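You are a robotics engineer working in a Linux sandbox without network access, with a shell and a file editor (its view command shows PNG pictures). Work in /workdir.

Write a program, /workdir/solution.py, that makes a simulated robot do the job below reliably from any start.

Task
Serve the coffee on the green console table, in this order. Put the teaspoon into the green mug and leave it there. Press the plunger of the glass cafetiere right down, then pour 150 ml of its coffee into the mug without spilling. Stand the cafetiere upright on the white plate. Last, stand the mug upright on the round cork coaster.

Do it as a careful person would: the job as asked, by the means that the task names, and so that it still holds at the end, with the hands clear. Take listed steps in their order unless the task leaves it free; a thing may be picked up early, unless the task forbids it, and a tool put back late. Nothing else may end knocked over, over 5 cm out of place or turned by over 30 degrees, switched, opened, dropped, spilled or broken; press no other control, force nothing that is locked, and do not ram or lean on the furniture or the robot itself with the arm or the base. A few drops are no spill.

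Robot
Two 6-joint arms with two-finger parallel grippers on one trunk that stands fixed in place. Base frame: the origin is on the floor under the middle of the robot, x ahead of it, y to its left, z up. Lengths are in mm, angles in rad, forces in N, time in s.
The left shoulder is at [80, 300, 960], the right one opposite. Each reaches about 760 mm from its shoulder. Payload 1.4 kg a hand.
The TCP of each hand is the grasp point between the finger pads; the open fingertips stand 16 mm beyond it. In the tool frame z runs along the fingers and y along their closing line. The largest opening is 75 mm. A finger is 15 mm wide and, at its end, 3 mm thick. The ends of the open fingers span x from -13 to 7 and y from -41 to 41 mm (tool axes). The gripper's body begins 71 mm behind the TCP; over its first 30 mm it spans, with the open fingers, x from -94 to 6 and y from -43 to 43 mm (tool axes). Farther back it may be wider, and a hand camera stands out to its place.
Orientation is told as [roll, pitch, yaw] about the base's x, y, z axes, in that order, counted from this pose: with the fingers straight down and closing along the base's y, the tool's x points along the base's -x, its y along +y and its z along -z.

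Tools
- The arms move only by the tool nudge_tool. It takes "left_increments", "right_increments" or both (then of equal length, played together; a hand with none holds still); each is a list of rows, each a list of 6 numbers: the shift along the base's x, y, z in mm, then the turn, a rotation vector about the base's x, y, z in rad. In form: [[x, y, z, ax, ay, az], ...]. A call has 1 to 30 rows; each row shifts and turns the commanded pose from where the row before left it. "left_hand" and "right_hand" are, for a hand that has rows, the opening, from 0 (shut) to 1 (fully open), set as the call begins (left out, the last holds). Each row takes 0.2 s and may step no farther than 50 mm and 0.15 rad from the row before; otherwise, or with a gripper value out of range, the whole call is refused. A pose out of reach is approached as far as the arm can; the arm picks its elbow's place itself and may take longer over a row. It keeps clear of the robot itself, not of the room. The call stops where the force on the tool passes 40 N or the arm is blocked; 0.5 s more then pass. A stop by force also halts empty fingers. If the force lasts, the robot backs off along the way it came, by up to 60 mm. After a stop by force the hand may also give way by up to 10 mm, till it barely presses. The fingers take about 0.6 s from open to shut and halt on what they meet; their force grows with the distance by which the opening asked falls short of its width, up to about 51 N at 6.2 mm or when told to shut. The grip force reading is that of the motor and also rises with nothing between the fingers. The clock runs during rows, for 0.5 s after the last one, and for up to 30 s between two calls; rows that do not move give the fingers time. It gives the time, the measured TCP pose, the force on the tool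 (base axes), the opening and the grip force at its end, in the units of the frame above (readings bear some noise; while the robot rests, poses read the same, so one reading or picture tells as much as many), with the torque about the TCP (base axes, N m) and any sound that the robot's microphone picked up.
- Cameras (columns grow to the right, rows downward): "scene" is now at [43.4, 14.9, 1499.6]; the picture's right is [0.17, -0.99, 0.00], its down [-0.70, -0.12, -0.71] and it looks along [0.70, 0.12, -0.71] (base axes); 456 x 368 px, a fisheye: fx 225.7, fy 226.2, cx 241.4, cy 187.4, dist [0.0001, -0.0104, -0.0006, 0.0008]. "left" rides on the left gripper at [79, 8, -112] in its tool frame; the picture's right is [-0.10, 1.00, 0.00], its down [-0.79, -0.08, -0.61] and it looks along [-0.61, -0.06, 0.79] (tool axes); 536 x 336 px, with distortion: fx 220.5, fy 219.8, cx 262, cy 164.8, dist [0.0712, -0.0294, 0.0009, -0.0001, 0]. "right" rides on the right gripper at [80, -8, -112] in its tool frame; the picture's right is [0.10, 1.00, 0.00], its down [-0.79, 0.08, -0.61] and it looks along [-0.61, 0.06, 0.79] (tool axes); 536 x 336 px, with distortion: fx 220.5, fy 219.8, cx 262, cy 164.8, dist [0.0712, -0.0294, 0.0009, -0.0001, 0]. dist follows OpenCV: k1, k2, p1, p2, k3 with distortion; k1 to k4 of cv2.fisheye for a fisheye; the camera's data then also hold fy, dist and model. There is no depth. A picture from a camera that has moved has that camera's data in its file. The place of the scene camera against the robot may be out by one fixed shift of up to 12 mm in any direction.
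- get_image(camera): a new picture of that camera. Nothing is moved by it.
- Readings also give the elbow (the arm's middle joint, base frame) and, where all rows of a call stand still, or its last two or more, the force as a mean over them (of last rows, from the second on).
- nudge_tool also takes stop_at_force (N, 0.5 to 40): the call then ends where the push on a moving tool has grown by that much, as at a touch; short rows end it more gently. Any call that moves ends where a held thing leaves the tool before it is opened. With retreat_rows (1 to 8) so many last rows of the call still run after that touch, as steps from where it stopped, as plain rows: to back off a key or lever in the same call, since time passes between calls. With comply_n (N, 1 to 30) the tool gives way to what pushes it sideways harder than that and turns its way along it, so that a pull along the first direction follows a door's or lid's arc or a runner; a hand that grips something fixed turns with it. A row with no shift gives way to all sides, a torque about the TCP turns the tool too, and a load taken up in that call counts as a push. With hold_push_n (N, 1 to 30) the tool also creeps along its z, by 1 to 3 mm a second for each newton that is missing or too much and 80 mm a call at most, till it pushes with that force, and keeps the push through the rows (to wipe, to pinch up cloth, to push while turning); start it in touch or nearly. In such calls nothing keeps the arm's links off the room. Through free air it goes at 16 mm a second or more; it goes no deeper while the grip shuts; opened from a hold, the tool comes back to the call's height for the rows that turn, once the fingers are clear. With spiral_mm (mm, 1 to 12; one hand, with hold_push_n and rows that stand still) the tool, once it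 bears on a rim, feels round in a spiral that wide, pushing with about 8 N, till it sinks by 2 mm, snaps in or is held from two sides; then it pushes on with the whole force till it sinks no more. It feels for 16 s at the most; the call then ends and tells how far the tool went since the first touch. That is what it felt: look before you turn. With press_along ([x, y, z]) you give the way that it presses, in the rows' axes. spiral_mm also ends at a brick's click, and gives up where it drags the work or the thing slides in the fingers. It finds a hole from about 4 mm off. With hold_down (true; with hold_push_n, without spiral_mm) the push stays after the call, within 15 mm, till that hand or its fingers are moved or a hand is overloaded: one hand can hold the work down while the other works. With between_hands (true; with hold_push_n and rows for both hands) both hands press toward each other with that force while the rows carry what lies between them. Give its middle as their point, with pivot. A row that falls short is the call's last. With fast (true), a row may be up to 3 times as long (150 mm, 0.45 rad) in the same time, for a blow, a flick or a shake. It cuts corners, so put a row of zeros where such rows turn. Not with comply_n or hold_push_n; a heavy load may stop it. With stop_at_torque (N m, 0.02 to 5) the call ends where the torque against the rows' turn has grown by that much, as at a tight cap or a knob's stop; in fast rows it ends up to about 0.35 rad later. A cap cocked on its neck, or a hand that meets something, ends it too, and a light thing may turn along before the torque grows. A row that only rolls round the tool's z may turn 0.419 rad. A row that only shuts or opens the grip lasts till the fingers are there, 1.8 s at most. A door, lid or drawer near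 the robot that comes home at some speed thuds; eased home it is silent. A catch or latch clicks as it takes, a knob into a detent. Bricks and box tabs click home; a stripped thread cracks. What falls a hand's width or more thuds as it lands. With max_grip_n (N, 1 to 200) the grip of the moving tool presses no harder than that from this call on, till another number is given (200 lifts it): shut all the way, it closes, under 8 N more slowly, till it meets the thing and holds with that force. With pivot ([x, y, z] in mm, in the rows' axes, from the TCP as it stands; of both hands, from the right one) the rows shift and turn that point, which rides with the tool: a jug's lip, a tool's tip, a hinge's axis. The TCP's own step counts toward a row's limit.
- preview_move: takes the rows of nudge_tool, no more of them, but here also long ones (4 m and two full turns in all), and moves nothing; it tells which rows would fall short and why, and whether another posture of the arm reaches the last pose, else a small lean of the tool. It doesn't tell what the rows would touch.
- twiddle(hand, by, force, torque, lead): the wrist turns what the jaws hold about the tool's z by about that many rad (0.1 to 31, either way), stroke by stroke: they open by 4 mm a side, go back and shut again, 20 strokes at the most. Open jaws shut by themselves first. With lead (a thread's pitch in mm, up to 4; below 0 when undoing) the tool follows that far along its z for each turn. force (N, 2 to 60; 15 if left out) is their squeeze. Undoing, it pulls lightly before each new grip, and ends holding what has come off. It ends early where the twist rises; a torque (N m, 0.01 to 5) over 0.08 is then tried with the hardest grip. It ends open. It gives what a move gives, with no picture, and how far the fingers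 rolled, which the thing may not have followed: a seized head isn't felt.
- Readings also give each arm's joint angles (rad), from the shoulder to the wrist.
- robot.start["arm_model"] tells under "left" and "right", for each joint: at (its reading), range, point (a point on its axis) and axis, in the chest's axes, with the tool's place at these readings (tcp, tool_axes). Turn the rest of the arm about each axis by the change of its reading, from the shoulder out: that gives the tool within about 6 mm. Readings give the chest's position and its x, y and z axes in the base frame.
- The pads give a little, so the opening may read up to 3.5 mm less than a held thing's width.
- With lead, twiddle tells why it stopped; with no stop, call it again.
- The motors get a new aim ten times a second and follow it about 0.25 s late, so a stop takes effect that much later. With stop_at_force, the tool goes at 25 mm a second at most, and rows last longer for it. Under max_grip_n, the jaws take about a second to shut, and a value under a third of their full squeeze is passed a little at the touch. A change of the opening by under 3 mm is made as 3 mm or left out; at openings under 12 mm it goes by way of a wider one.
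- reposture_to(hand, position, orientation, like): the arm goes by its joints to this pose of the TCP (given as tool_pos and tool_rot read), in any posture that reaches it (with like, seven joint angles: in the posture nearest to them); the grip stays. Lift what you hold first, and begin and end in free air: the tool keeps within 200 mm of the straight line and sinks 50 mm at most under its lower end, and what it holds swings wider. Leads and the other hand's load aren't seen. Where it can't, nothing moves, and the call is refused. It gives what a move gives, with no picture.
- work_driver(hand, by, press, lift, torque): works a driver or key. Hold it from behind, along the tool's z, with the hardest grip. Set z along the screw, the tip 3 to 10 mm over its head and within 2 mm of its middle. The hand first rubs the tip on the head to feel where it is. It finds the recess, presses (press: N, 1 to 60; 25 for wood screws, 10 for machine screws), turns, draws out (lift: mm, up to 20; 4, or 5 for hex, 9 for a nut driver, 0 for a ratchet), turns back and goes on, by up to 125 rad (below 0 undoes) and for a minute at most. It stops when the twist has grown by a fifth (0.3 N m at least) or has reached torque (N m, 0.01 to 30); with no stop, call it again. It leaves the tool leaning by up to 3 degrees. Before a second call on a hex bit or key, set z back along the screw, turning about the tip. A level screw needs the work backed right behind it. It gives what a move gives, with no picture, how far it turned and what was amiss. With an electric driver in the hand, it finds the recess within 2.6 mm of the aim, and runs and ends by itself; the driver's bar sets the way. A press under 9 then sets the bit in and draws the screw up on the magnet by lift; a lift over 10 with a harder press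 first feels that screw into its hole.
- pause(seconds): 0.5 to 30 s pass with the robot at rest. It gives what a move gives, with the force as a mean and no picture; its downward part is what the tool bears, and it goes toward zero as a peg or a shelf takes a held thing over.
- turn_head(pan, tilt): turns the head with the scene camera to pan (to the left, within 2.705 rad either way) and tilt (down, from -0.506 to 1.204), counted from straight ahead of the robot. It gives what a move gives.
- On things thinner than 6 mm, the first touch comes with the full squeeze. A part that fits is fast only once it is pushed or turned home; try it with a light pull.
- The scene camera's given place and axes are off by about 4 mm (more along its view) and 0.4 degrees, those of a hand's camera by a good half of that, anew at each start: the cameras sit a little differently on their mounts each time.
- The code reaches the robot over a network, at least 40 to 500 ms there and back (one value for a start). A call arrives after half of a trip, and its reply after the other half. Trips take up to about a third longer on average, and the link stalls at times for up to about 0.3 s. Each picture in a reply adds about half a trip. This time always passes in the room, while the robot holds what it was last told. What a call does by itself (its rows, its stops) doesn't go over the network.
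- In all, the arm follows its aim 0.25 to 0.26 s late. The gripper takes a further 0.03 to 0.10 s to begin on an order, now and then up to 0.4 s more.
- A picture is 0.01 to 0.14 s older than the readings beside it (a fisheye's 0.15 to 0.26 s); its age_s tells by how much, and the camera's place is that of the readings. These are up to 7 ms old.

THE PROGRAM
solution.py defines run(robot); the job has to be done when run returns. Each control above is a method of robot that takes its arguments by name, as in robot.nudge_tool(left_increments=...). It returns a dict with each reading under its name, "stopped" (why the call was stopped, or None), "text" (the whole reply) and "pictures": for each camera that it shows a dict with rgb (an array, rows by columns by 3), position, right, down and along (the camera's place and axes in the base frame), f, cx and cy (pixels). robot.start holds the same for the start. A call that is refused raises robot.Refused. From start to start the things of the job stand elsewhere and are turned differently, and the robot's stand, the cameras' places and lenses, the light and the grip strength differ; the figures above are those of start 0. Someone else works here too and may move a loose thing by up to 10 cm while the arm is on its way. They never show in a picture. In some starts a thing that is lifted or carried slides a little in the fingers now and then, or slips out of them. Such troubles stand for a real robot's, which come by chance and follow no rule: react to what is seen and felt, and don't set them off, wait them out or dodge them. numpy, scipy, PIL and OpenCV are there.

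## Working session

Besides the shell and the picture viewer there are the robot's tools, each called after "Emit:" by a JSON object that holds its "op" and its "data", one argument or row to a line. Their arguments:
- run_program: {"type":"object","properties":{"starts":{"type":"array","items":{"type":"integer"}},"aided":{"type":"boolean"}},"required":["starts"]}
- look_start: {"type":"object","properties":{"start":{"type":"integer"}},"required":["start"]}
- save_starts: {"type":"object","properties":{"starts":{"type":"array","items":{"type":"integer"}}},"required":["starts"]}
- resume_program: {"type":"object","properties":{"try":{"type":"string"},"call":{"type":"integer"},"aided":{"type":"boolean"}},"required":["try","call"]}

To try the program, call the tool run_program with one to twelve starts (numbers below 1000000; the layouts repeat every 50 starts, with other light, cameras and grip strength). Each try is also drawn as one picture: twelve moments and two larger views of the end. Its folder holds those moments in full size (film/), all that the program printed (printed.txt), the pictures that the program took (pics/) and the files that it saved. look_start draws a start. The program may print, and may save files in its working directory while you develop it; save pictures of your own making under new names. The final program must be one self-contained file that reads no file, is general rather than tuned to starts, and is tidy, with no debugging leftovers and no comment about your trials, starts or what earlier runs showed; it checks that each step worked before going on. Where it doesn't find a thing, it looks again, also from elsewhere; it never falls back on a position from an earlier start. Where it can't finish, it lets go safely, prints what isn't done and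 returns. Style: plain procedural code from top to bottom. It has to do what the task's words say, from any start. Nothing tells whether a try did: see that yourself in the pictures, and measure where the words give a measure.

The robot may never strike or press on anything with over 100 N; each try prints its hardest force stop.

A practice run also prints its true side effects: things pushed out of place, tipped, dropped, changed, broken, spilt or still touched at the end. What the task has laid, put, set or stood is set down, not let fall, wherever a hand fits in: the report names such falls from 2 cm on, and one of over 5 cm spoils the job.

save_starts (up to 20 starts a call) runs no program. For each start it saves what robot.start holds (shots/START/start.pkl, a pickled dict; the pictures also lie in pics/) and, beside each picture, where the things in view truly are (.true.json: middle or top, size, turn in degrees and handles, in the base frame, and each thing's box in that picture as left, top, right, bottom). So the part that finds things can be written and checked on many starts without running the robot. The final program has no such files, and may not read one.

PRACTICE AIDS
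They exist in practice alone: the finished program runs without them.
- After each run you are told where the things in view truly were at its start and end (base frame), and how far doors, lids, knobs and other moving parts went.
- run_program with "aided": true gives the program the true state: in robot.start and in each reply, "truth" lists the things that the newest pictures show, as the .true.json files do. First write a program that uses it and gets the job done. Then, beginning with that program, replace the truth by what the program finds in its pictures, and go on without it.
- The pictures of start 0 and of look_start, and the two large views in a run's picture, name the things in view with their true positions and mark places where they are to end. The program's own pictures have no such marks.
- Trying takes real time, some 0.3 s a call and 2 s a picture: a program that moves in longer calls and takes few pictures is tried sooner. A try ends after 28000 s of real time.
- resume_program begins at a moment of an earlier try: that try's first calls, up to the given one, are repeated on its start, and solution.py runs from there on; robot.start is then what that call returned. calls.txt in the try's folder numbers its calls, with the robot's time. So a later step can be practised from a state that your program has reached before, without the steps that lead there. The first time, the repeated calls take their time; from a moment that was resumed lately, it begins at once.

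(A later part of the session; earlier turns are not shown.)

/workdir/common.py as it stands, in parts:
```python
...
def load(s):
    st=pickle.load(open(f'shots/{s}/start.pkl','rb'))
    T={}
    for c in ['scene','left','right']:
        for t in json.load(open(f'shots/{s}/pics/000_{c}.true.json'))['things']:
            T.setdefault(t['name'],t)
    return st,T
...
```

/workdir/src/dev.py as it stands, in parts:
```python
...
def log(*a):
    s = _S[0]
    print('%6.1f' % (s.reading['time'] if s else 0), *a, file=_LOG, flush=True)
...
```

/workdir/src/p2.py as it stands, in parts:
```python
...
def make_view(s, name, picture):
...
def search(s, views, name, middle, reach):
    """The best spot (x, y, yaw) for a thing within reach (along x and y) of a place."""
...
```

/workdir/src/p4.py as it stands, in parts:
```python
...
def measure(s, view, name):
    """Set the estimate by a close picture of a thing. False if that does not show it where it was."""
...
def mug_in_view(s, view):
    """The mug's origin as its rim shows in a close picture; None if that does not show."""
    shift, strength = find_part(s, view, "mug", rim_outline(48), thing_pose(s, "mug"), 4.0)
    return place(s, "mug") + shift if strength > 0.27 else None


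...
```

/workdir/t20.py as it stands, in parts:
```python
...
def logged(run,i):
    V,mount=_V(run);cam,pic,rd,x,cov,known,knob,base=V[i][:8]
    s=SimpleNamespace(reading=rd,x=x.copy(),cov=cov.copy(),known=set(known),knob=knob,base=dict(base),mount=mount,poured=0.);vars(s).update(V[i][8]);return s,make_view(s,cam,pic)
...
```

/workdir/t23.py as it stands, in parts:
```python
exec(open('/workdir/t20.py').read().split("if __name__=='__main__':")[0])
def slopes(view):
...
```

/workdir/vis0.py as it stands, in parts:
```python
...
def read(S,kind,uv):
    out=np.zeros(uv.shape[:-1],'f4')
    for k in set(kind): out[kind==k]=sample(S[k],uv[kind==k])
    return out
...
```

View /workdir/v/a.png

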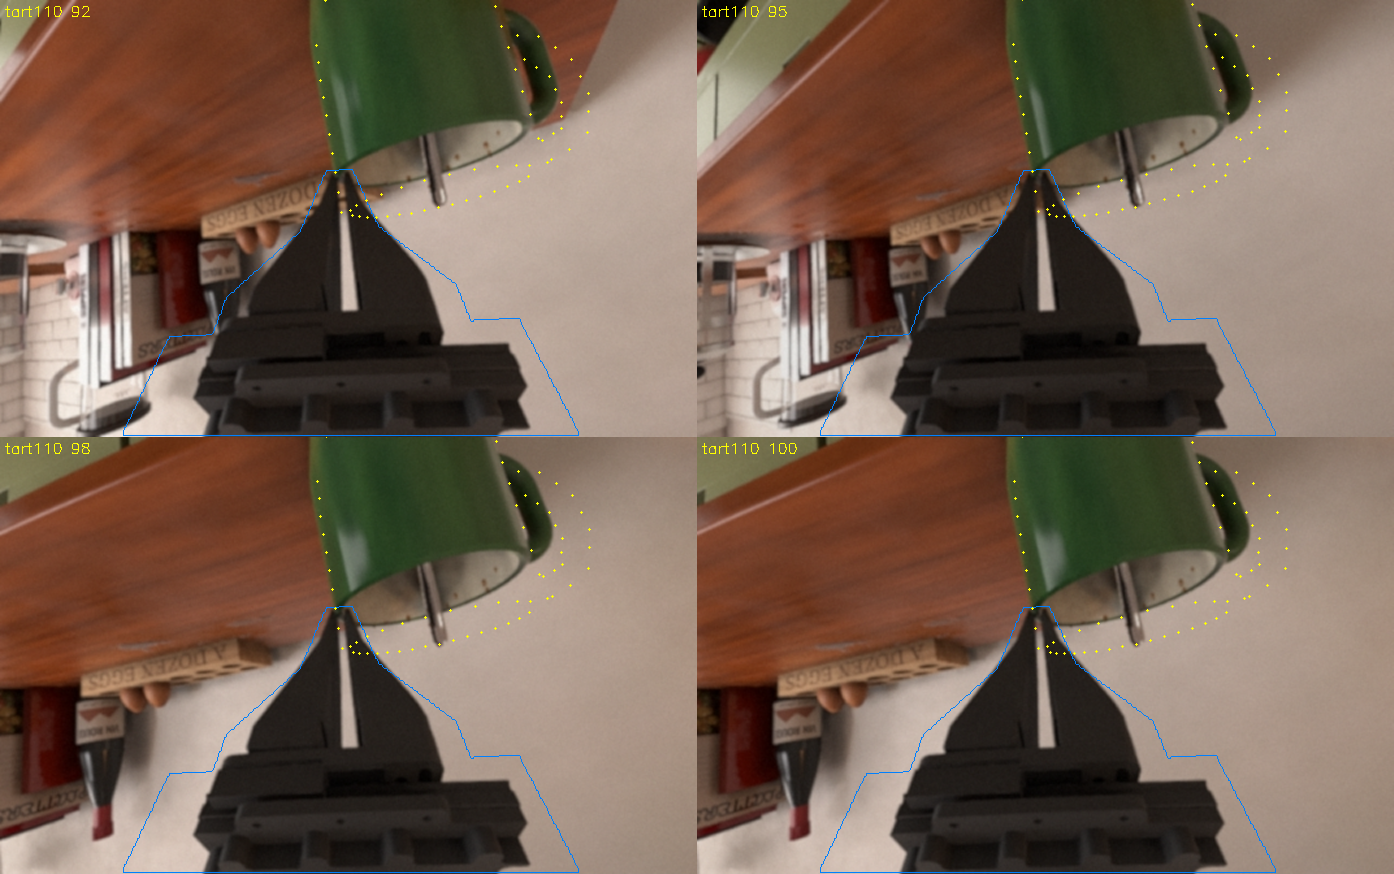

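```bash
cd /workdir; cat > t26.py <<'E'
import re,glob
for f in sorted(glob.glob('runs/03[0-9]_start*/log.txt')):
    L=open(f).read().split('\n'); on=False
    for l in L:
        if ' lift_mug <' in l: on=True; out=[]; g=False
        elif on and '-> set_fingers' in l and not g: g=True; out.append('grip '+l.split()[-1])
        elif on and g and re.search(r'\. l \d+',l):
            m=re.search(r'\. l (\d+).*gap (\S+) (\S+)',l); out.append('%s:%s/%.0f'%(m[1],m[2],float(m[3])))
        elif on and ('let_go' in l or '-> lift_mug False' in l): on=False; print(f[5:17],' '.join(out))
E
python t26.py | cut -c1-150
```

```text
030_start100 grip 7.20 5:7.2/52 1:7.2/51 15:7.2/51 1:7.2/51 10:7.2/51
030_start100 grip 6.00 5:3.4/50 1:3.1/51 15:0.0/40
030_start100 grip 6.00 5:6.0/51 15:5.5/51 1:5.5/51 10:5.5/51
030_start102 grip 6.70 5:6.7/59 15:6.7/59 10:6.5/59
030_start102 grip 7.90 5:7.7/59 15:7.7/59 11:7.7/59
030_start108 grip 4.90 5:4.9/56 15:4.9/56 1:4.9/56 10:4.9/56
030_start108 grip 6.70 5:6.7/56 15:6.7/56 1:6.7/56 12:6.7/56
030_start114 grip 7.30 5:7.1/54 15:7.1/54 1:7.1/54 10:7.1/54
030_start114 grip 8.00 5:6.6/54 15:6.6/54 1:6.6/54 1:6.6/54 1:6.6/55 10:6.6/54
030_start119 grip 7.80 5:7.6/51 1:7.6/51 15:7.6/51 1:7.6/51 10:7.6/51
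030_start119 grip 6.30 5:6.3/51 15:6.3/51 1:6.3/51 10:6.3/50
030_start119 grip 5.90 5:5.9/51 15:5.9/51 1:5.9/51 1:5.9/52 10:5.9/51
030_start123 grip 5.80 5:5.8/55 15:5.8/55 1:5.8/55 10:5.8/55
030_start123 grip 6.20 5:6.2/55 15:6.2/55 10:6.2/55
030_start143 grip 5.90 5:5.9/54 15:5.9/54 1:5.9/54 10:5.9/54
030_start143 grip 6.20 5:6.2/54 15:6.2/54 1:6.2/54 10:6.2/53
030_start143 grip 5.90 5:5.9/54 15:5.9/53 1:5.9/54 1:5.9/53 10:5.9/54
030_start143 grip 6.20 5:6.2/55 15:6.2/55 1:6.2/54 10:6.2/54
030_start143 grip 6.20 5:6.2/54 15:6.2/54 10:6.2/54
030_start143 grip 6.50 5:6.5/54 15:6.5/54 1:6.5/54 1:6.5/55 10:6.5/54
030_start144 grip 8.60 5:8.6/60 1:8.6/60 15:7.2/60 1:7.2/60 1:7.2/60 10:7.2/60
030_start144 grip 6.50 5:6.4/60 1:6.4/60 15:6.4/60 1:6.4/60 11:5.9/60
031_start105 grip 6.70 5:6.7/57 15:6.7/57 1:6.7/57 10:6.7/57
031_start105 grip 6.40 5:6.2/57 15:6.2/57 10:6.2/57
031_start110 
031_start110 
031_start110 grip 5.80 5:5.8/56 15:5.8/56 10:5.8/56
031_start111 grip 6.40 5:6.4/58 15:6.4/58 10:6.4/58
031_start111 grip 5.80 5:5.8/58 15:5.8/58 11:5.8/58
031_start111 grip 6.40 5:6.4/58 15:6.1/58 11:6.1/58
031_start111 grip 6.40 5:0.0/45
031_start111 grip 5.80 5:5.8/58 15:5.8/57 10:5.8/58
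031_start111 grip 6.10 5:6.1/58 15:6.1/58 11:6.1/58
031_start111 grip 5.50 5:5.5/58 15:5.5/58 10:5.5/58
031_start111 grip 6.10 5:5.8/58 15:5.8/58 10:5.8/58
031_start111 grip 6.10 5:6.1/58 15:6.1/58 10:6.1/58
031_start111 grip 6.40 5:6.4/58 15:6.4/58 1:6.4/58 10:6.4/58
031_start111 grip 6.10 5:6.1/58 15:6.1/58 10:6.1/58
031_start111 grip 5.80 5:5.8/58 15:5.8/58 10:5.8/58
031_start111 grip 6.10 5:6.1/57 15:6.1/58 1:6.1/58 10:6.1/58
031_start113 grip 6.20 5:6.2/56 15:6.2/55 1:6.2/55 10:6.2/55
031_start113 grip 6.80 5:6.7/55 15:6.7/55 1:6.7/55 1:6.7/54 1:6.7/55 10:6.7/55
031_start124 grip 11.00 5:7.0/57 1:7.0/57 15:0.0/44
031_start124 grip 6.60 5:6.4/56 1:6.4/56 15:6.4/58 1:6.4/57 10:6.4/57
031_start124 grip 7.60 5:7.2/57 15:6.4/57 10:6.4/57
031_start125 grip 8.00 5:8.0/52 1:8.0/52 15:8.0/52 10:8.0/52
031_start125 grip 6.80 5:6.8/52 1:6.8/52 15:6.8/53 10:6.8/52
031_start133 grip 8.40 5:8.1/53 15:7.8/53 1:7.8/53 10:7.8/53
031_start133 grip 7.10 5:6.8/53 15:6.8/53 1:6.8/52 10:6.8/53
031_start138 grip 6.70 5:0.0/0
031_start138 grip 6.50 5:6.5/56 15:6.5/56 1:6.5/56 10:6.5/56
031_start138 grip 8.00 5:8.0/56 1:7.8/56 15:7.8/56 1:7.8/56 1:7.8/56 10:7.8/56
031_start140 grip 7.20 5:7.2/54 15:7.2/54 1:7.2/54 1:7.2/54 11:7.2/54
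031_start140 grip 7.20 5:7.2/54 15:7.2/54 10:7.2/54
031_start141 grip 8.30 5:8.2/52 15:8.2/52 1:8.2/52 1:8.2/52 1:8.2/52 10:8.2/53
031_start141 grip 5.80 5:5.8/52 1:5.8/52 15:5.4/52 1:5.4/52 10:5.2/52
031_start143 grip 6.20 5:5.9/54 15:5.9/54 1:5.9/53 10:5.9/54
031_start143 grip 6.50 5:6.2/54 15:6.2/53 10:6.2/54
031_start143 grip 5.70 5:5.7/54 15:5.7/54 10:5.7/54
031_start143 grip 6.20 5:6.2/54 15:6.2/54 1:6.2/54 11:6.2/54
031_start143 grip 5.90 5:5.9/54 15:5.9/54 1:5.9/54 10:5.9/54
032_start111 grip 6.40 5:6.4/58 1:6.4/58 15:6.4/58 10:6.4/58
036_start101 grip 6.70 5:6.7/53 15:6.7/53 1:6.7/53 10:6.7/53
036_start103 grip 7.00 5:6.9/57 15:6.9/57 1:6.9/56 10:6.9/57
036_start103 grip 7.70 5:6.7/57 15:6.2/57 11:6.2/57
036_start104 grip 7.80 5:7.2/58 15:6.4/58 1:6.4/58 11:6.4/58
036_start104 grip 6.80 5:6.8/58 15:6.8/59 10:6.8/58
036_start106 grip 5.80 5:5.8/52 15:5.8/53 1:5.8/53 10:5.8/54
036_start106 grip 6.00 5:6.0/53 15:6.0/52 10:6.0/53
036_start106 grip 6.20 5:6.2/53 15:6.2/53 10:6.2/53
036_start106 grip 6.20 5:6.2/53 15:0.0/41
036_start107 grip 6.20 5:6.2/56 15:6.2/57 1:6.2/56 10:6.2/56
036_start107 grip 7.10 5:6.8/56 15:6.8/56 10:6.8/55
036_start109 grip 10.70 5:7.4/58 1:7.4/57 15:7.4/57 1:7.4/57 10:7.4/57
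036_start109 grip 5.40 5:5.3/57 1:5.3/57 15:5.3/57 10:5.3/57
036_start110 grip 6.10 5:7.2/4 15:3.2/56 15:3.2/56 1:3.2/56 1:3.2/56 15:3.2/56 11:3.2/56
036_start111 grip 6.10 5:6.1/58 15:6.1/58 10:6.1/58
036_start111 grip 6.10 5:6.1/58 15:6.1/58 10:6.1/58
036_start112 grip 6.20 5:6.2/59 15:6.2/59 1:6.2/59 1:6.2/59 10:6.2/58
036_start126 grip 6.20 5:6.2/51 15:6.2/51 1:6.2/51 10:6.2/51
036_start126 grip 6.80 5:6.8/51 15:6.8/51 10:6.8/51
036_start138 grip 7.40 5:7.2/56 1:7.2/56 15:6.5/56 1:6.5/56 11:6.5/56
036_start138 grip 7.40 5:7.0/56 15:7.0/56 10:6.8/56
036_start143 grip 6.20 5:6.2/54 15:6.2/55 10:6.2/54
036_start143 grip 8.10 5:7.6/54 1:7.6/54 15:7.6/54 1:7.6/54 10:7.6/54
```

```bash
cd /workdir; grep -v "refine\|pic " runs/036_start106/log.txt | cut -c1-170 | head -120
```

```text
   1.6 . l 5 <[ 291.  298. 1020.] h-0 p72 r0> err [-1.1 -0.5  0.1] [0.2 0.1 0.1] lag 4 F [-0.6, 0.1, -3.8] gap 74.9 0.1 w0.0  
   3.4 . r 5 <[ 293. -298. 1020.] h-0 p72 r-0> err [-0.9 -0.2  1.1] [-0.2  0.1 -0.5] lag 3 F [2.1, 0.3, -0.9] gap 74.9 0.0 w0.0  
   3.4 travel left <[ 310.  410. 1100.] h-25 p38 r0> gap=0
   7.7   . l 14 <[ 310.  410. 1100.] h-25 p38 r-0> err [-0.5  0.7 -0.5] [-0.3  0.1  0. ] lag 2 F [0.5, -3.3, -3.5] gap 0.0 32.7 w0.0  
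   7.7 travel right <[ 310. -410. 1100.] h25 p38 r-0> gap=0
  11.4   . r 14 <[ 310. -410. 1100.] h25 p38 r0> err [-0.5 -0.5 -2.5] [ 0.4  0.8 -0.1] lag 4 F [0.3, 4.6, -5.0] gap 0.0 40.5 w0.0  
  12.8 locate _ mug
  12.8 locate _ plate
  12.8 locate _ coaster
  12.8 locate _ mug
  12.8 locate _ pot
  12.8 locate _ spoon
  12.8 AT coaster [579.3 228.9   2. ] mug [548.4  71.3  -5.7] plate [ 512.  -285.9   -0.2] pot [537.1 -59.8 -46.4] spoon [408.1 100.2 102.5] knob 327.0 lean None ml 0
  12.8 SNAP 1 calls 10
  12.8 spoon_into_mug
  12.8   pinch_spoon left <[-75.   3.  16.] h-90 p78 r90>
  12.8     close_in left spoon <[-75.   3.  16.] h-90 p78 r90> _ 26.00
  12.8       travel left <[408.  54. 977.] h13 p78 r90> 26.00
  42.0         . l 35 <[408.  54. 977.] h13 p78 r90> err [ 0.3 -1.4  1.9] [-0.6 -0.3  0. ] lag 5 F [-2.8, 2.9, -0.9] gap 25.9 0.0 w0.0  
  42.0       undisturbed
  42.0       -> undisturbed True
  42.0       measure _ spoon
  42.0       -> measure True
  42.0     -> close_in True
  45.1     . l 4 <[422.  26. 944.] h13 p78 r90> err [ 1.1 -0.5  2.5] [-0.3 -0.6 -0.1] lag 5 F [-1.3, 3.4, -1.6] gap 25.9 0.1 w0.0  
  46.0     . l 1 <[422.  26. 944.] h13 p78 r90> err [-0.1 -1.5  0.3] [-0.2  0.3 -0.2] lag 4 F [0.1, 0.2, -0.1] gap 25.9 0.0 w0.0  
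  47.9     . l 6 <[422.  26. 918.] h13 p78 r90> err [-0.2 -0.7 12.6] [-0.5 -0.9 -0. ] lag 13 F [5.2, -6.2, 9.7] gap 25.9 0.0 w0.0  
  47.9     set_fingers left 0
  49.4     -> set_fingers 6.50
  49.4   -> pinch_spoon True
  50.9   . l 4 <[422.  26. 953.] h13 p78 r90> err [0.4 0.2 0.4] [-0.3  0.2  0.2] lag 3 F [-6.4, 6.4, -3.4] gap 6.5 53.2 w0.0  
  50.9   dip_spoon left <[-75.   3.  16.] h-90 p78 r90>
  50.9     travel left <[ 561.   73. 1137.] h12 p18 r-1>
  53.3       . l 20 <[ 561.   73. 1137.] h12 p18 r-1> err [-118.9  -41.5 -117.1] [ 39.2  46.7 -51. ] lag 0 F [1.3, 0.0, -0.9] gap 0.0 41.1 w0.0 stopped in row 5 (left han
  53.3     -> travel stopped in row 5 (left hand): the held thing left the tool; the commanded pose is now the measured one
  53.3     let_go left 26.00 [ -0.  -0. -40.]
  54.2       . l 1 <[ 443.   32. 1020.] h-4 p65 r53> err [0. 0. 0.] [0. 0. 0.] lag 0 F [-0.4, 0.3, 0.3] gap 0.0 40.7 w0.0  
  54.2       set_fingers left 26.00
  55.7       -> set_fingers 25.90
  57.0       . l 3 <[ 426.   33. 1056.] h-4 p65 r53> err [-0.7  1.7  3.8] [-0.5 -0.4  0. ] lag 5 F [-4.6, 6.3, -5.3] gap 25.9 0.1 w0.0  
  57.0   peep -0.35
  57.0     travel left <[ 550.   91. 1118.] h-41 p36 r-90> 0
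  62.4       . l 22 <[ 550.   91. 1118.] h-41 p36 r-90> err [-0.8  0.3 -0.3] [-0.   0.1 -0.2] lag 6 F [-1.7, -0.4, 0.5] gap 0.0 41.1 w0.0  
  62.4     measure _ mug
  62.4     -> measure True
  62.4     part mug [-0.2  0.5  0.8] 0.65
  62.4     LEAN None
  62.4     ML 0 
  62.4   -> peep True
  62.4   peep -1.05
  62.4     travel left <[ 552.   91. 1118.] h-51 p36 r-90> 0
  65.4       . l 5 <[ 552.   91. 1118.] h-51 p36 r-90> err [-0.5  0.2  1.4] [-0.3 -0.1  0.2] lag 3 F [-8.6, 0.2, -5.3] gap 0.0 40.9 w0.0  
  65.4     measure _ mug
  65.4     -> measure True
  65.4     part mug [ 0.5  0.4 -0.2] 0.65
  65.4     LEAN None
  65.4     ML 0 
  65.4   -> peep True
  65.4 -> spoon_into_mug False
  65.4 travel left <[ 310.  410. 1100.] h-25 p38 r0> gap=0
  72.7   . l 28 <[ 310.  410. 1100.] h-25 p38 r-0> err [ 0.2 -1.2 -0.5] [-0.2  0.3  0.1] lag 3 F [2.6, 1.0, 2.2] gap 0.0 41.1 w0.0  
  72.7 locate _ spoon
  72.7 AT coaster [579.2 227.8   2.1] mug [547.3  70.9  -7.1] plate [ 510.8 -285.6   -0.4] pot [536.5 -59.2 -45.9] spoon [417.5  78.3 111.2] knob 327.0 lean None ml 0
  72.7 SNAP 2 calls 32
  72.7 spoon_into_mug
  72.7   pinch_spoon left <[-61.   2.  17.] h-170 p59 r12>
  72.7     close_in left spoon <[-61.   2.  17.] h-170 p59 r12> _ 26.00
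  72.7       travel left <[421.  61. 959.] h-59 p59 r12> 26.00
  88.4         . l 23 <[421.  61. 959.] h-59 p59 r12> err [ 0.8 -0.8  2.4] [ 0.1 -0.4  0.2] lag 4 F [-0.5, 2.5, 0.6] gap 25.9 0.0 w0.0  
  88.4       undisturbed
  88.4       -> undisturbed False
  88.4     -> close_in False
  88.4   -> pinch_spoon False
  88.4 -> spoon_into_mug False
  88.4 travel left <[ 310.  410. 1100.] h-25 p38 r0> gap=0
  94.8   . l 23 <[ 310.  410. 1100.] h-25 p38 r-0> err [-2.1 -2.1 -1.9] [-0.2  0.4 -0.1] lag 1 F [-0.1, -1.8, -1.7] gap 0.0 40.5 w0.0  
  94.8 AT coaster [579.5 227.5   2.1] mug [547.5  70.7  -7.1] plate [ 510.8 -285.7   -0.5] pot [536.4 -59.4 -46.1] spoon [417.8  78.6 111.1] knob 327.0 lean None ml 0
  94.8 SNAP 3 calls 39
  94.8 spoon_into_mug
  94.8   pinch_spoon left <[-61.   2.  17.] h-170 p59 r12>
  94.8     close_in left spoon <[-61.   2.  17.] h-170 p59 r12> _ 26.00
  94.8       travel left <[421.  61. 959.] h-59 p59 r12> 26.00
 109.5         . l 23 <[421.  61. 959.] h-59 p59 r12> err [ 1.7 -0.9  2.8] [-0.2 -0.7  0.1] lag 3 F [-0.4, 0.9, 1.1] gap 25.9 0.1 w0.0  
 109.5       undisturbed
 109.5       -> undisturbed True
 109.5       measure _ spoon
 109.5       -> measure True
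 109.5     -> close_in True
 112.6     . l 4 <[439.  20. 945.] h-59 p59 r12> err [ 1.2 -0.2  1.6] [-0.1 -0.5  0.3] lag 4 F [-5.0, 3.7, -1.1] gap 25.9 0.1 w0.0  
 114.5     . l 6 <[439.  20. 919.] h-59 p59 r12> err [-0.4 -1.3  9.5] [-0.4 -0.2 -0.2] lag 15 F [3.2, -0.7, 7.9] gap 25.9 0.0 w0.0  
 114.5     set_fingers left 0
 116.0     -> set_fingers 5.50
 116.0   -> pinch_spoon True
 117.5   . l 4 <[439.  20. 954.] h-59 p59 r12> err [-0.1  2.  -2.2] [0.5 0.2 0. ] lag 9 F [-3.9, 2.2, -4.2] gap 5.5 53.3 w0.0  
 117.5   lay_spoon left <[-61.   2.  17.] h-170 p59 r12> <[450. 295. 912.] h0 p-90 r80>
 117.5     travel left <[438. 235. 959.] h-90 p59 r12>
 121.6       . l 16 <[438. 235. 959.] h-90 p59 r12> err [-3.1  0.1 -1.1] [0.3 0.7 0. ] lag 4 F [3.1, -1.0, 1.2] gap 5.5 53.1 w0.0  
 123.3     . l 5 <[438. 235. 926.] h-90 p59 r12> err [ 0.3 -0.4  5.3] [ 0.1 -0.4  0. ] lag 10 F [3.6, 0.3, 6.6] gap 1.7 53.0 w0.0  
 123.3     let_go left 26.00 [ -0.  -0. -50.]
 124.2       . l 1 <[438. 235. 926.] h-90 p59 r12> err [ 0.3 -0.3  5.3] [ 0.1 -0.4  0.1] lag 10 F [3.2, 0.0, 5.6] gap 1.7 52.9 w0.0  
 124.2       set_fingers left 26.00
 125.7       -> set_fingers 25.70
 127.2       . l 4 <[438. 261. 969.] h-90 p59 r12> err [-1.1 -0.   0. ] [0.4 0.1 0.2] lag 3 F [-4.2, -2.4, -1.5] gap 25.7 0.1 w0.0  
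 127.2 -> spoon_into_mug False
 127.2 travel left <[ 310.  410. 1100.] h-25 p38 r0> gap=0
 131.8   . l 19 <[ 310.  410. 1100.] h-25 p38 r-0> err [1.  0.5 0.1] [0.5 0.1 0.1] lag 2 F [1.7, -0.8, 0.1] gap 0.0 41.3 w0.0  
 131.8 locate _ spoon
 131.8 AT coaster [579.3 227.5   2.1] mug [547.4  70.2  -6.6] plate [ 510.8 -285.9   -0.6] pot [536.4 -59.6 -46.2] spoon [417.5 294.3 106.5] knob 327.0 lean None ml 0
 131.8 SNAP 4 calls 56
 131.8 spoon_into_mug
 131.8   pinch_spoon left <[-80.   0.  17.] h-180 p80 r0>
 131.8     close_in left spoon <[-80.   0.  17.] h-180 p80 r0> _ 26.00
 131.8       travel left <[430. 252. 973.] h-73 p80 r0> 26.00
 140.2         . l 22 <[430. 252. 973.] h-73 p80 r-0> err [-1.2 -0.7  2.1] [0.4 0.2 0.3] lag 3 F [-6.5, 1.0, -3.2] gap 25.9 0.2 w0.0  
 140.2       undisturbed
 140.2       -> undisturbed True
 140.2       measure _ spoon
 140.2       -> measure True
 140.2     -> close_in True
 143.4     . l 4 <[441. 216. 945.] h-74 p80 r0> err [-0.3 -0.3  0.2] [ 0.3 -0.4  0.2] lag 5 F [1.1, 0.1, 2.3] gap 25.9 0.0 w0.0  
```

```bash
cd /workdir; grep -v "refine\|pic \|locate\|travel\|set_fingers\|undisturbed$\|measure _" runs/036_start106/log.txt | cut -c1-200 | tail -n +85 | cut -c1-175 | awk '!/ \. [lr] / || /stopped|gap 0.0 4.*w3|w3\./' | head -130; cat runs/036_start106/printed.txt | tail -20
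```

```text
 148.4   dip_spoon left <[-80.   0.  17.] h-180 p80 r0>
 154.5     has_moved mug
 154.5     -> has_moved False
 160.3     let_go left 26.00 [-14.8   0.  -72.1]
 164.8   peep -0.35
 171.4     -> measure True
 171.4     part mug [0.1 0.6 0.6] 0.59
 171.4     LEAN None
 171.4     ML 0 
 171.4   -> peep True
 171.4   peep -1.05
 173.3     -> measure True
 173.3     part mug [ 0.3  0.4 -0. ] 0.59
 173.3     LEAN None
 173.3     ML 0 
 173.3   -> peep True
 173.3 -> spoon_into_mug False
 181.0 AT coaster [579.4 227.5   2.1] mug [547.5  70.1  -8.2] plate [ 510.9 -285.8   -0.7] pot [536.5 -59.6 -46.2] spoon [636.3 -57.  -25.6] knob 327.0 lean None ml 0
 181.0 SNAP 5 calls 80
 181.0 spoon_into_mug
 181.0   draw_spoon
 181.0   -> draw_spoon False
 181.0   move_mug (1.53,<[12. 39. 92.] h-17 p48 r-0>,[425.  136.    0.4])
 181.0     lift_mug <[12. 39. 92.] h-17 p48 r-0>
 181.0       close_in left mug <[12. 39. 92.] h-17 p48 r-0> _ 36.00
 199.7         -> undisturbed True
 199.7         -> measure True
 199.7       -> close_in True
 207.3       . l 5 <[ 564.  107. 1024.] h-29 p48 r-6> err [-1.3 -1.9 -0.6] [-0.1  0.5  0.1] lag 24 F [-6.4, 2.0, -6.2] gap 5.8 52.5 w3.4  
 207.3     -> lift_mug True
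 211.0     . l 15 <[ 422.  176. 1024.] h1 p48 r-6> err [-2.  -1.9 -3.4] [0.3 0.6 0.2] lag 22 F [5.0, -1.4, -1.1] gap 5.8 52.9 w3.4  
 211.9     . l 1 <[ 422.  176. 1024.] h1 p48 r-6> err [-1.  -0.6 -1.2] [-0.2  0.2 -0.1] lag 26 F [2.6, -1.9, -1.3] gap 5.8 53.0 w3.7  
 211.9     set_down left [425.  136.    0.4]
 215.2     release left
 215.2       let_go left 36.00 [-15.   0. -65.]
 220.1 -> spoon_into_mug False
 225.6 AT coaster [578.  228.9   4. ] mug [422.9 136.3  22.9] plate [ 511.1 -285.7   -0.8] pot [536.3 -59.7 -46.2] spoon [637.  -57.9 -26. ] knob 327.0 lean None ml 0
 225.6 SNAP 6 calls 99
 225.6 spoon_into_mug
 225.6   draw_spoon
 225.6   -> draw_spoon False
 225.6   move_mug (1.69,<[-30. -28.  92.] h-47 p48 r-0>,[450.  164.    0.4])
 225.6     lift_mug <[-30. -28.  92.] h-47 p48 r-0>
 225.6       close_in left mug <[-30. -28.  92.] h-47 p48 r-0> _ 36.00
 245.9         -> undisturbed True
 245.9         -> measure True
 245.9       -> close_in True
 253.9       . l 5 <[ 406.   99. 1024.] h-20 p48 r6> err [-1.7 -1.4  0.7] [-0.   0.3 -0. ] lag 21 F [-2.0, 3.2, -5.8] gap 6.0 53.2 w3.4  
 253.9     -> lift_mug True
 257.7     . l 15 <[ 433.  127. 1024.] h-20 p48 r6> err [-0.3 -2.1  0.7] [-0.3  0.3  0.1] lag 26 F [-3.9, 0.7, -5.7] gap 6.0 52.4 w3.4  
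 257.7     set_down left [450.  164.    0.4]
 260.7     release left
 260.7       let_go left 36.00 [-15.   0. -65.]
 264.8 -> spoon_into_mug False
 269.5 AT coaster [578.7 228.2   4. ] mug [447.9 162.7  27. ] plate [ 511.1 -285.5   -1. ] pot [536.3 -59.4 -46.2] spoon [636.5 -57.8 -26.4] knob 327.0 lean None ml 0
 269.5 SNAP 7 calls 117
 269.5 spoon_into_mug
 269.5   draw_spoon
 269.5   -> draw_spoon False
 269.5   move_mug (1.45,<[-29. -28.  92.] h-46 p48 r0>,[450.  136.    0.5])
 269.5     lift_mug <[-29. -28.  92.] h-46 p48 r0>
 269.5       close_in left mug <[-29. -28.  92.] h-46 p48 r0> _ 36.00
 285.9         -> undisturbed True
 285.9         -> measure True
 285.9       -> close_in True
 293.5       . l 5 <[ 434.  125. 1024.] h-15 p48 r6> err [-1.  -1.4 -0.7] [ 0.1  0.4 -0. ] lag 22 F [1.7, 1.0, -3.0] gap 6.2 53.1 w3.4  
 293.5     -> lift_mug True
 297.2     . l 15 <[ 436.   98. 1024.] h-15 p48 r6> err [-2.3 -1.2 -1.1] [ 0.   0.4 -0.2] lag 22 F [-3.2, 3.7, -5.7] gap 6.2 52.7 w3.4  
 297.2     set_down left [450.  136.    0.5]
 300.3     release left
 300.3       let_go left 36.00 [-15.   0. -65.]
 304.4 -> spoon_into_mug False
 309.6 AT coaster [579.1 227.8   4.1] mug [447.8 133.4  30.7] plate [ 511.1 -285.5   -1.1] pot [536.6 -59.7 -46.2] spoon [636.1 -57.8 -26.5] knob 327.0 lean None ml 0
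 309.6 SNAP 8 calls 135
 309.6 spoon_into_mug
 309.6   draw_spoon
 309.6   -> draw_spoon False
 309.6   move_mug (1.98,<[-33. -24.  92.] h-54 p48 r-0>,[500.  136.    0.5])
 309.6     lift_mug <[-33. -24.  92.] h-54 p48 r-0>
 309.6       close_in left mug <[-33. -24.  92.] h-54 p48 r-0> _ 36.00
 326.4         -> undisturbed True
 326.4         -> measure True
 326.4       -> close_in True
 334.0       . l 5 <[ 432.   97. 1024.] h-19 p48 r6> err [-1.5 -1.7 -0.2] [-0.   0.4  0.1] lag 22 F [-4.0, 2.5, -6.3] gap 6.2 53.1 w3.4  
 334.0     -> lift_mug True
 337.1     . l 15 <[ 484.   99. 1024.] h-19 p48 r6> err [-15.1  -4.4  16.5] [-0.9 -2.7 -0. ] lag 0 F [0.2, -0.2, 0.1] gap 0.0 40.6 w3.4 stopped in row 11 (left hand): the held
 337.1     release left
 337.1       let_go left 36.00 [-15.   0. -65.]
 341.4 -> spoon_into_mug False
 346.8 AT coaster [579.3 227.5   4.1] mug [489.2 130.1  30.6] plate [ 511.1 -285.3   -1.2] pot [536.5 -59.5 -46.1] spoon [635.7 -57.8 -26.2] knob 327.0 lean None ml 0
Not done: the teaspoon is not in the mug; the plunger is not pressed down; the 150 ml are not poured; the cafetiere is not on the plate; the mug is not on the coaster.
```

View /workdir/runs/036_start106/film.png

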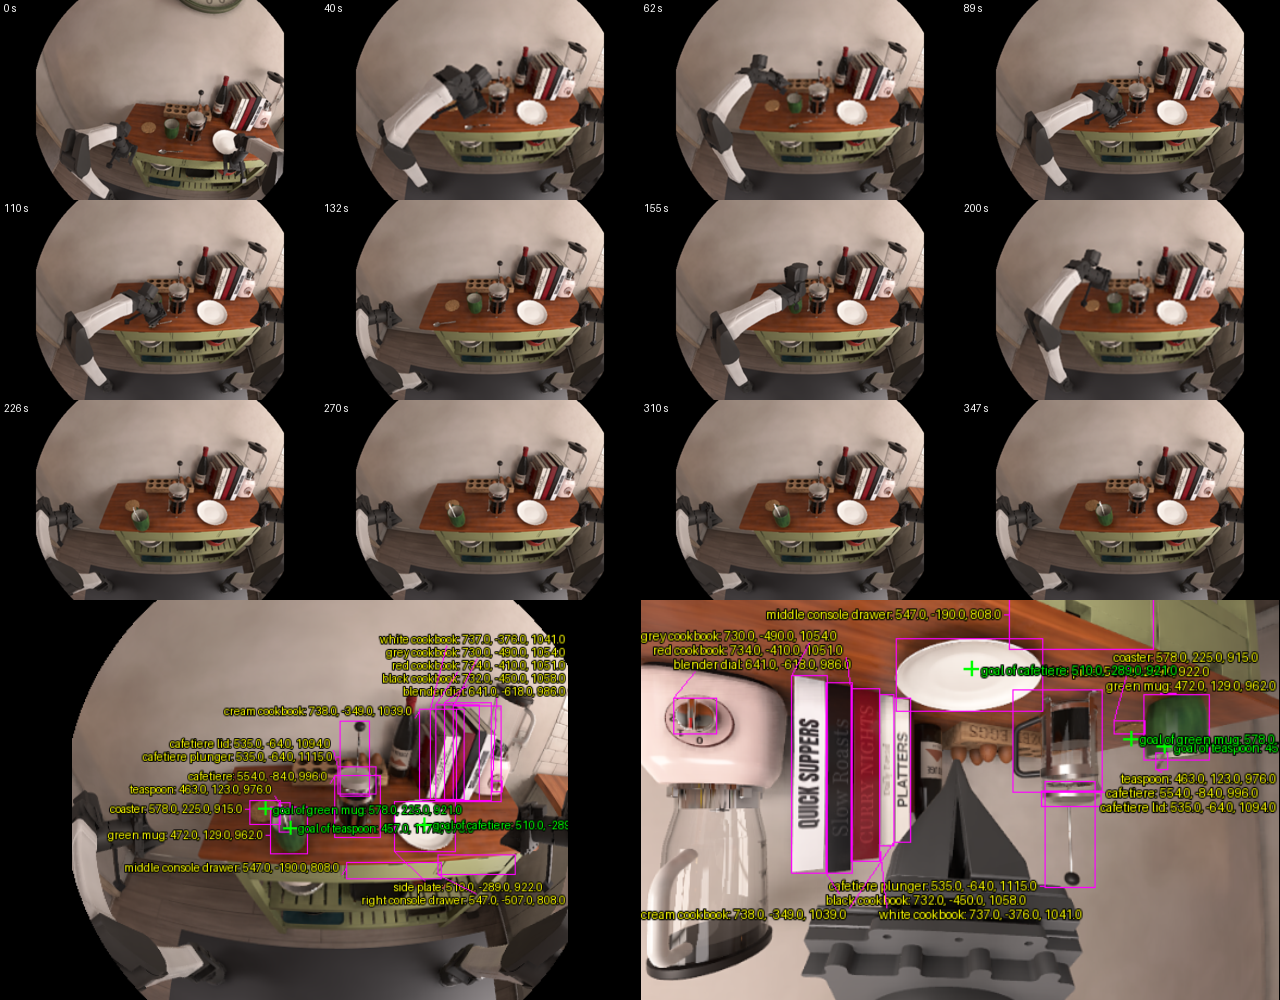

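```bash
cd /workdir; export OMP_NUM_THREADS=1 OPENBLAS_NUM_THREADS=1; grep -n -B5 "LEAN" runs/036_start106/log.txt | grep "pic\|LEAN"; grep -n "^ 181.0 refine\|^ 181.0 pic" runs/036_start106/log.txt | cut -c1-230; cat vw.py; cat t20.py | head -30
```

```text
61-  62.4     pic 8 left
66:  62.4     LEAN None
72-  65.4     pic 9 left
77:  65.4     LEAN None
201- 171.4     pic 30 left
206: 171.4     LEAN None
212- 173.3     pic 31 left
217: 173.3     LEAN None
223: 181.0 pic 32 scene
224: 181.0 pic 33 left
225: 181.0 pic 34 right
226: 181.0 refine scene coa [ 0. -0.  0.]/0.42 mug [ 0.1 -0.   0. ]/0.62 pla [-0. -0. -0.]/0.84 pot [ 0.  -0.   0.2]/0.49 
227: 181.0 refine left coa [ 0.1 -0.2  0. ]/0.92 mug [ 0.3 -0.2 -0. ]/0.35 pla [-0.1 -0.  -0. ]/0.73 pot [0.3 0.2 0. ]/0.33 [-0.1  1.4 -1.4  0.5 -0.6  1.5]
228: 181.0 refine right coa [ 0. -0. -0.]/0.71 mug [-0.  -0.1 -0. ]/0.65 pla [ 0.1  0.1 -0. ]/0.84 pot [-0.2 -0.1 -0.2]/0.39 [ 0.9  0.7 -0.2  0.9  1.4  4.6]
230: 181.0 refine scene coa [-0.  -0.1  0. ]/0.42 mug [ 0. -0.  0.]/0.62 pla [-0.  -0.1 -0. ]/0.84 pot [-0.  -0.1  0.1]/0.49 spo [ 0.1  0.5 -1.1]/0.62 
231: 181.0 refine left coa [0.2 0.  0. ]/0.92 mug [ 0.2 -0.1 -0.1]/0.35 pla [ 0. -0. -0.]/0.73 pot [ 0.2  0.1 -0. ]/0.33 spo [-0.8  0.1  0.7]/0.47 [-0.   1.5 -1.4  0.5 -0.6  1.4]
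232: 181.0 refine right coa [-0.  0. -0.]/0.70 mug [-0. -0. -0.]/0.65 pla [ 0.1  0.1 -0. ]/0.83 pot [-0.2 -0.  -0.1]/0.39 spo [-0.  -0.6 -0.2]/0.43 [ 0.9  0.7 -0.1  0.9  1.4  4.7]
# vw.py RUN scale cols idx[:names]... : draw logged views (estimate as before the refine; with + after refine)
exec(open('/workdir/dv.py').read())
def logged(run,i):
    V,mount=pickle.load(open(f'/workdir/runs/{run}/views.pkl','rb'))
    cam,pic,rd,x,cov,known,knob,base=V[i][:8]
    s=SimpleNamespace(reading=rd,x=x.copy(),cov=cov.copy(),known=set(known),knob=knob,base=dict(base),mount=mount,held=None,lean=None,handled=set(),poured=0.,clutter=np.zeros((0,5)))
    if len(V[i])>8: vars(s).update(V[i][8])
    return s,make_view(s,cam,pic)
def sheet(ims,cols):
    H=max(i.shape[0] for i in ims);W=max(i.shape[1] for i in ims)
    ims=[np.pad(i,((0,H-i.shape[0]),(0,W-i.shape[1]),(0,0))) for i in ims]
    while len(ims)%cols: ims.append(ims[0]*0)
    cv2.imwrite('/workdir/v/a.png',np.vstack([np.hstack(ims[i:i+cols]) for i in range(0,len(ims),cols)]))
if __name__=='__main__':
    run,sc,cols=sys.argv[1],float(sys.argv[2]),int(sys.argv[3]);ims=[]
    for a in sys.argv[4:]:
        r=run
        if '/' in a: r,a=a.split('/')
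        s,v=logged(r,int(a.strip('+-')))
        if '+' in a: refine(s,v,sorted(s.known))
        im=draw(s,v,[] if '-' in a else sorted(s.known),sc);cv2.putText(im,r[-7:]+' '+a,(4,16),0,.5,(0,255,255),1);ims.append(im)
    sheet(ims,cols)
exec(open('/workdir/vw.py').read().split("if __name__")[0])
import glob,re,functools
_load=pickle.load
@functools.lru_cache(2)
def _V(run): return pickle.load(open(f'/workdir/runs/{run}/views.pkl','rb'))
def logged(run,i):
    V,mount=_V(run);cam,pic,rd,x,cov,known,knob,base=V[i][:8]
    s=SimpleNamespace(reading=rd,x=x.copy(),cov=cov.copy(),known=set(known),knob=knob,base=dict(base),mount=mount,poured=0.);vars(s).update(V[i][8]);return s,make_view(s,cam,pic)
def pour_pics(run):
    L=open(f'runs/{run}/log.txt').read().split('\n');o=[]
    for i,l in enumerate(L):
        if 'part knob' in l: o.append(int([k for k in L[i-4:i] if ' pic ' in k][-1].split()[2]))
        if 'set_down right' in l and o: break
    return o
if __name__=='__main__':
  OUTLINE_SLACK[2]=.15
  for f in sorted(glob.glob('runs/03*/log.txt')):
    run=f.split('/')[1];P=pour_pics(run)
    if not P: continue
    s0,_=logged(run,P[0]);g0=s0.arm['right'].grip;o=[]
    for n in (P[0],P[len(P)//3],P[2*len(P)//3],P[-2]):
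        s,v=logged(run,n);s.arm['right'].grip=g0;fr=held_frame(s,'right');mug=mug_in_view(s,v)
        d,w=find_part(s,v,'knob',knob_outline(KNOB_DOWN,16),shifted(fr,mug-place(s,'mug')),22.)
        o.append('%-16s%.2f'%(str((d@fr[1]).round().astype(int)),w))
    print(run[4:],' | '.join(o))
```

```bash
cd /workdir; export OMP_NUM_THREADS=1 OPENBLAS_NUM_THREADS=1; python vw.py 036_start106 1.4 2 30- 31- 35 36
```

```text
(no output)
```

View /workdir/v/a.png

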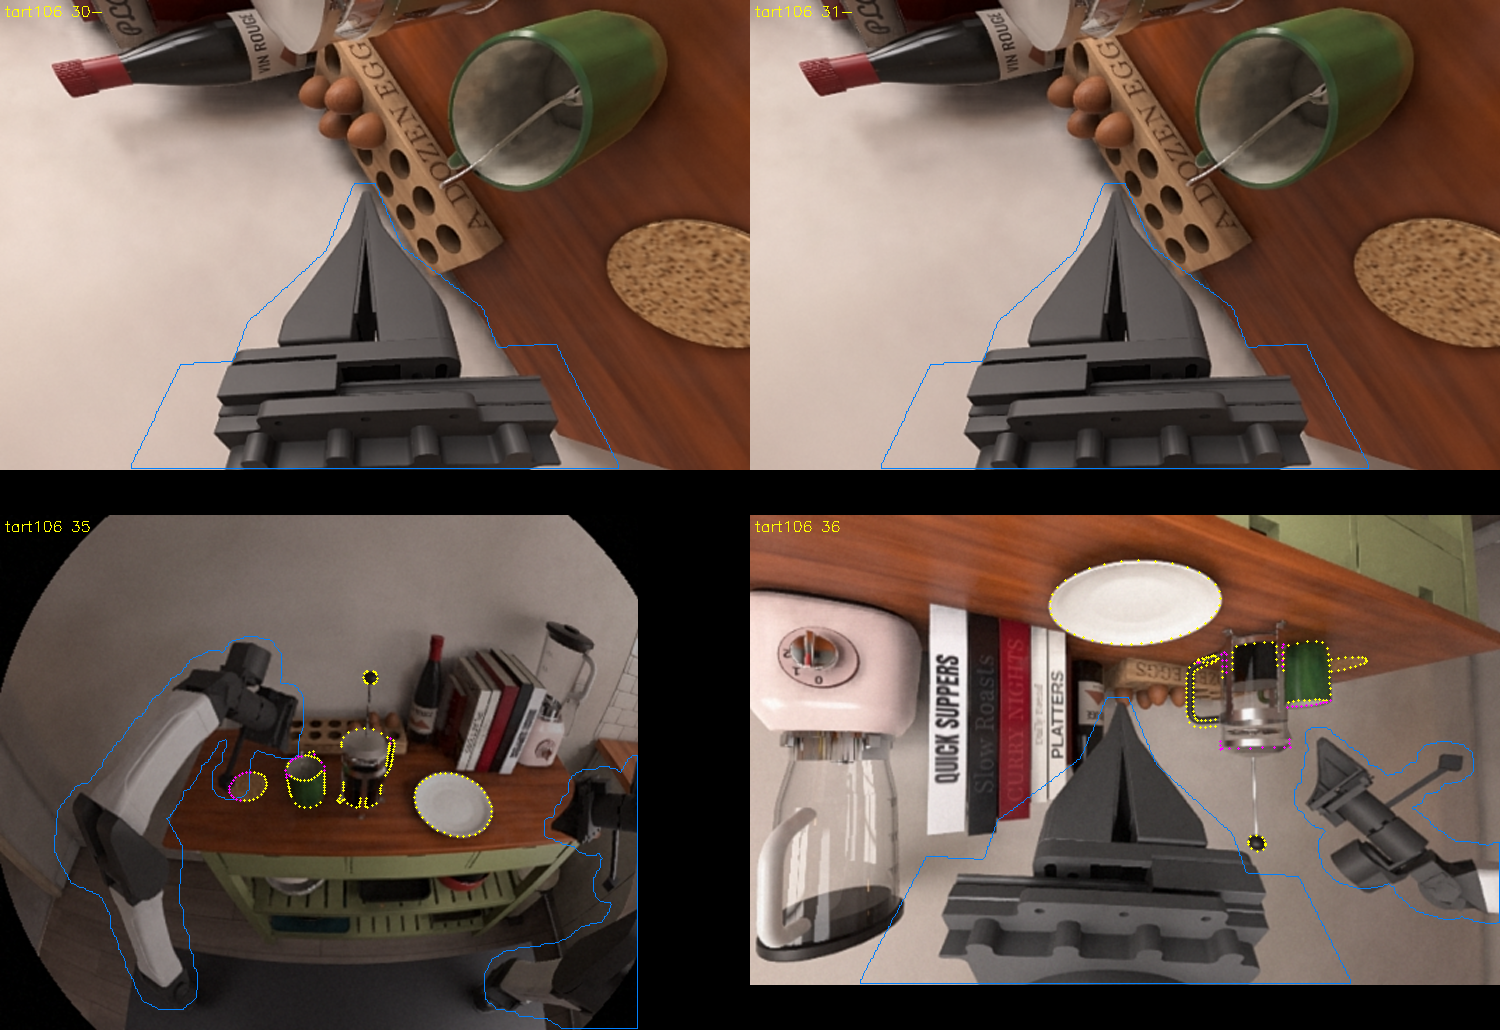

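```bash
cd /workdir; export OMP_NUM_THREADS=1 OPENBLAS_NUM_THREADS=1; cat dv.py | head -20; cat > t27.py <<'E'
# collect all peep views -> v/peeps.pkl
exec(open('/workdir/t20.py').read().split("if __name__")[0])
out=[]
for f in sorted(glob.glob('runs/0[23]*/log.txt')):
    run=f.split('/')[1]; L=open(f).read().split('\n')
    for i,l in enumerate(L):
        if ' LEAN ' in l:
            try:
                n=int([k for k in L[i-6:i] if ' pic ' in k][-1].split()[2])
                s,v=logged(run,n); s.handled=set(); s.clutter=getattr(s,'clutter',np.zeros((0,5)))
                if not measure(s,v,'mug'): print(run,n,'no measure'); continue
                mug=mug_in_view(s,v)
                if mug is None: continue
                v.picture=dict(v.picture); 
                out.append((run,n,l.split()[-1],SimpleNamespace(x=s.x),v,mug))
            except Exception as e: print(run,i,repr(e)[:80])
pickle.dump(out,open('v/peeps.pkl','wb')); print(len(out),sum(o[2]=='None' for o in out))
print([(o[0],o[1]) for o in out if o[2]=='None'])
E
time python t27.py | tail
```

```text
# offline helpers
import pickle,time,sys
for f in('p1','p2'): exec(open(f'/workdir/src/{f}.py').read())
from common import load
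np.set_printoptions(precision=2,suppress=True,linewidth=170)
def state(st):
    s=SimpleNamespace(reading=st,x=np.zeros(45),cov=np.diag(SPREAD**2),known=set(),knob=KNOB_UP,base=dict.fromkeys(THINGS,TABLE),lean=None,held=None,handled=set(),poured=0.,seen={},clutter=np.zeros((0,5)))
    s.mount={h:compose(inverse(read_pose(st,h)),camera_as_read(st['pictures'][h])) for h in SIDE};return s
def truth(T):
    o={}
    for k,n,d in(('mug','green mug',-20.5),('pot','cafetiere',-28),('spoon','teaspoon',48),('plate','side plate',0),('coaster','coaster',0)):
        if n in T: t=T[n];a=t['yaw']*DEG;o[k]=np.r_[(np.array(t['centre'])+d*toward(a))[:2],a]
    return o
def draw(s,v,names,sc=2):
    im=cv2.resize(v.picture['rgb'][:,:,::-1],None,fx=sc,fy=sc,interpolation=cv2.INTER_CUBIC)
    cv2.drawContours(im,[np.int32(k*sc) for k in cv2.findContours(np.isnan(v.shades[0]).astype('u1'),0,1)[0]],-1,(255,128,0),1)
    if names:
      sh,px,n=expected_edges(s,v,{k:outline(s,k) for k in names},lambda st:(camera_pose(v,s.x),[thing_pose(s,k) for k in names]),np.zeros(1))[:3];d,w=find_edges(v,sh,px,n,2)
      for a,b in zip(px,w): cv2.circle(im,tuple(np.clip((a+.5)*sc-.5,-9,2999).round().astype(int)),1,(0,255,255) if b>.25 else (255,0,255),-1)
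    return imTraceback (most recent call last):
  File "/workdir/t27.py", line 2, in <module>
    exec(open('/workdir/t20.py').read().split("if __name__")[0])
    ~~~~^^^^^^^^^^^^^^^^^^^^^^^^^^^^^^^^^^^^^^^^^^^^^^^^^^^^^^^^
  File "<string>", line 1
    exec(open('/workdir/vw.py').read().split("
                                             ^
SyntaxError: unterminated string literal (detected at line 1)

real	0m0.067s
user	0m0.037s
sys	0m0.013s
```

```bash
cd /workdir; export OMP_NUM_THREADS=1 OPENBLAS_NUM_THREADS=1; cat > lv.py <<'E'
# lv.py: all program sources + logged views
import pickle,time,sys,glob,re,functools
for f in('p1','p2','p3','p4','p5','p6'): exec(open(f'/workdir/src/{f}.py').read())
np.set_printoptions(precision=2,suppress=True,linewidth=170)
@functools.lru_cache(2)
def _V(run): return pickle.load(open(f'/workdir/runs/{run}/views.pkl','rb'))
def logged(run,i):
    V,mount=_V(run);cam,pic,rd,x,cov,known,knob,base=V[i][:8]
    s=SimpleNamespace(reading=rd,x=x.copy(),cov=cov.copy(),known=set(known),knob=knob,base=dict(base),mount=mount,held=None,lean=None,handled=set(),poured=0.,clutter=np.zeros((0,5)))
    if len(V[i])>8: vars(s).update(pickle.loads(pickle.dumps(V[i][8])))
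    return s,make_view(s,cam,pic)
def sheet(ims,cols):
    H=max(i.shape[0] for i in ims);W=max(i.shape[1] for i in ims)
    ims=[np.pad(i,((0,H-i.shape[0]),(0,W-i.shape[1]),(0,0))) for i in ims]
    while len(ims)%cols: ims.append(ims[0]*0)
    cv2.imwrite('/workdir/v/a.png',np.vstack([np.hstack(ims[i:i+cols]) for i in range(0,len(ims),cols)]))
E
sed -i '2s/.*/exec(open("lv.py").read())/' t27.py; time python t27.py | tail
```

```text
89 17
[('029_start14', 40), ('030_start144', 54), ('031_start111', 41), ('031_start124', 59), ('031_start140', 8), ('031_start140', 9), ('032_start111', 10), ('032_start111', 25), ('036_start104', 46), ('036_start106', 8), ('036_start106', 9), ('036_start106', 30), ('036_start106', 31), ('036_start109', 35), ('036_start138', 41), ('036_start138', 53), ('036_start138', 65)]
real	0m54.871s
user	0m48.098s
sys	0m3.971s
```

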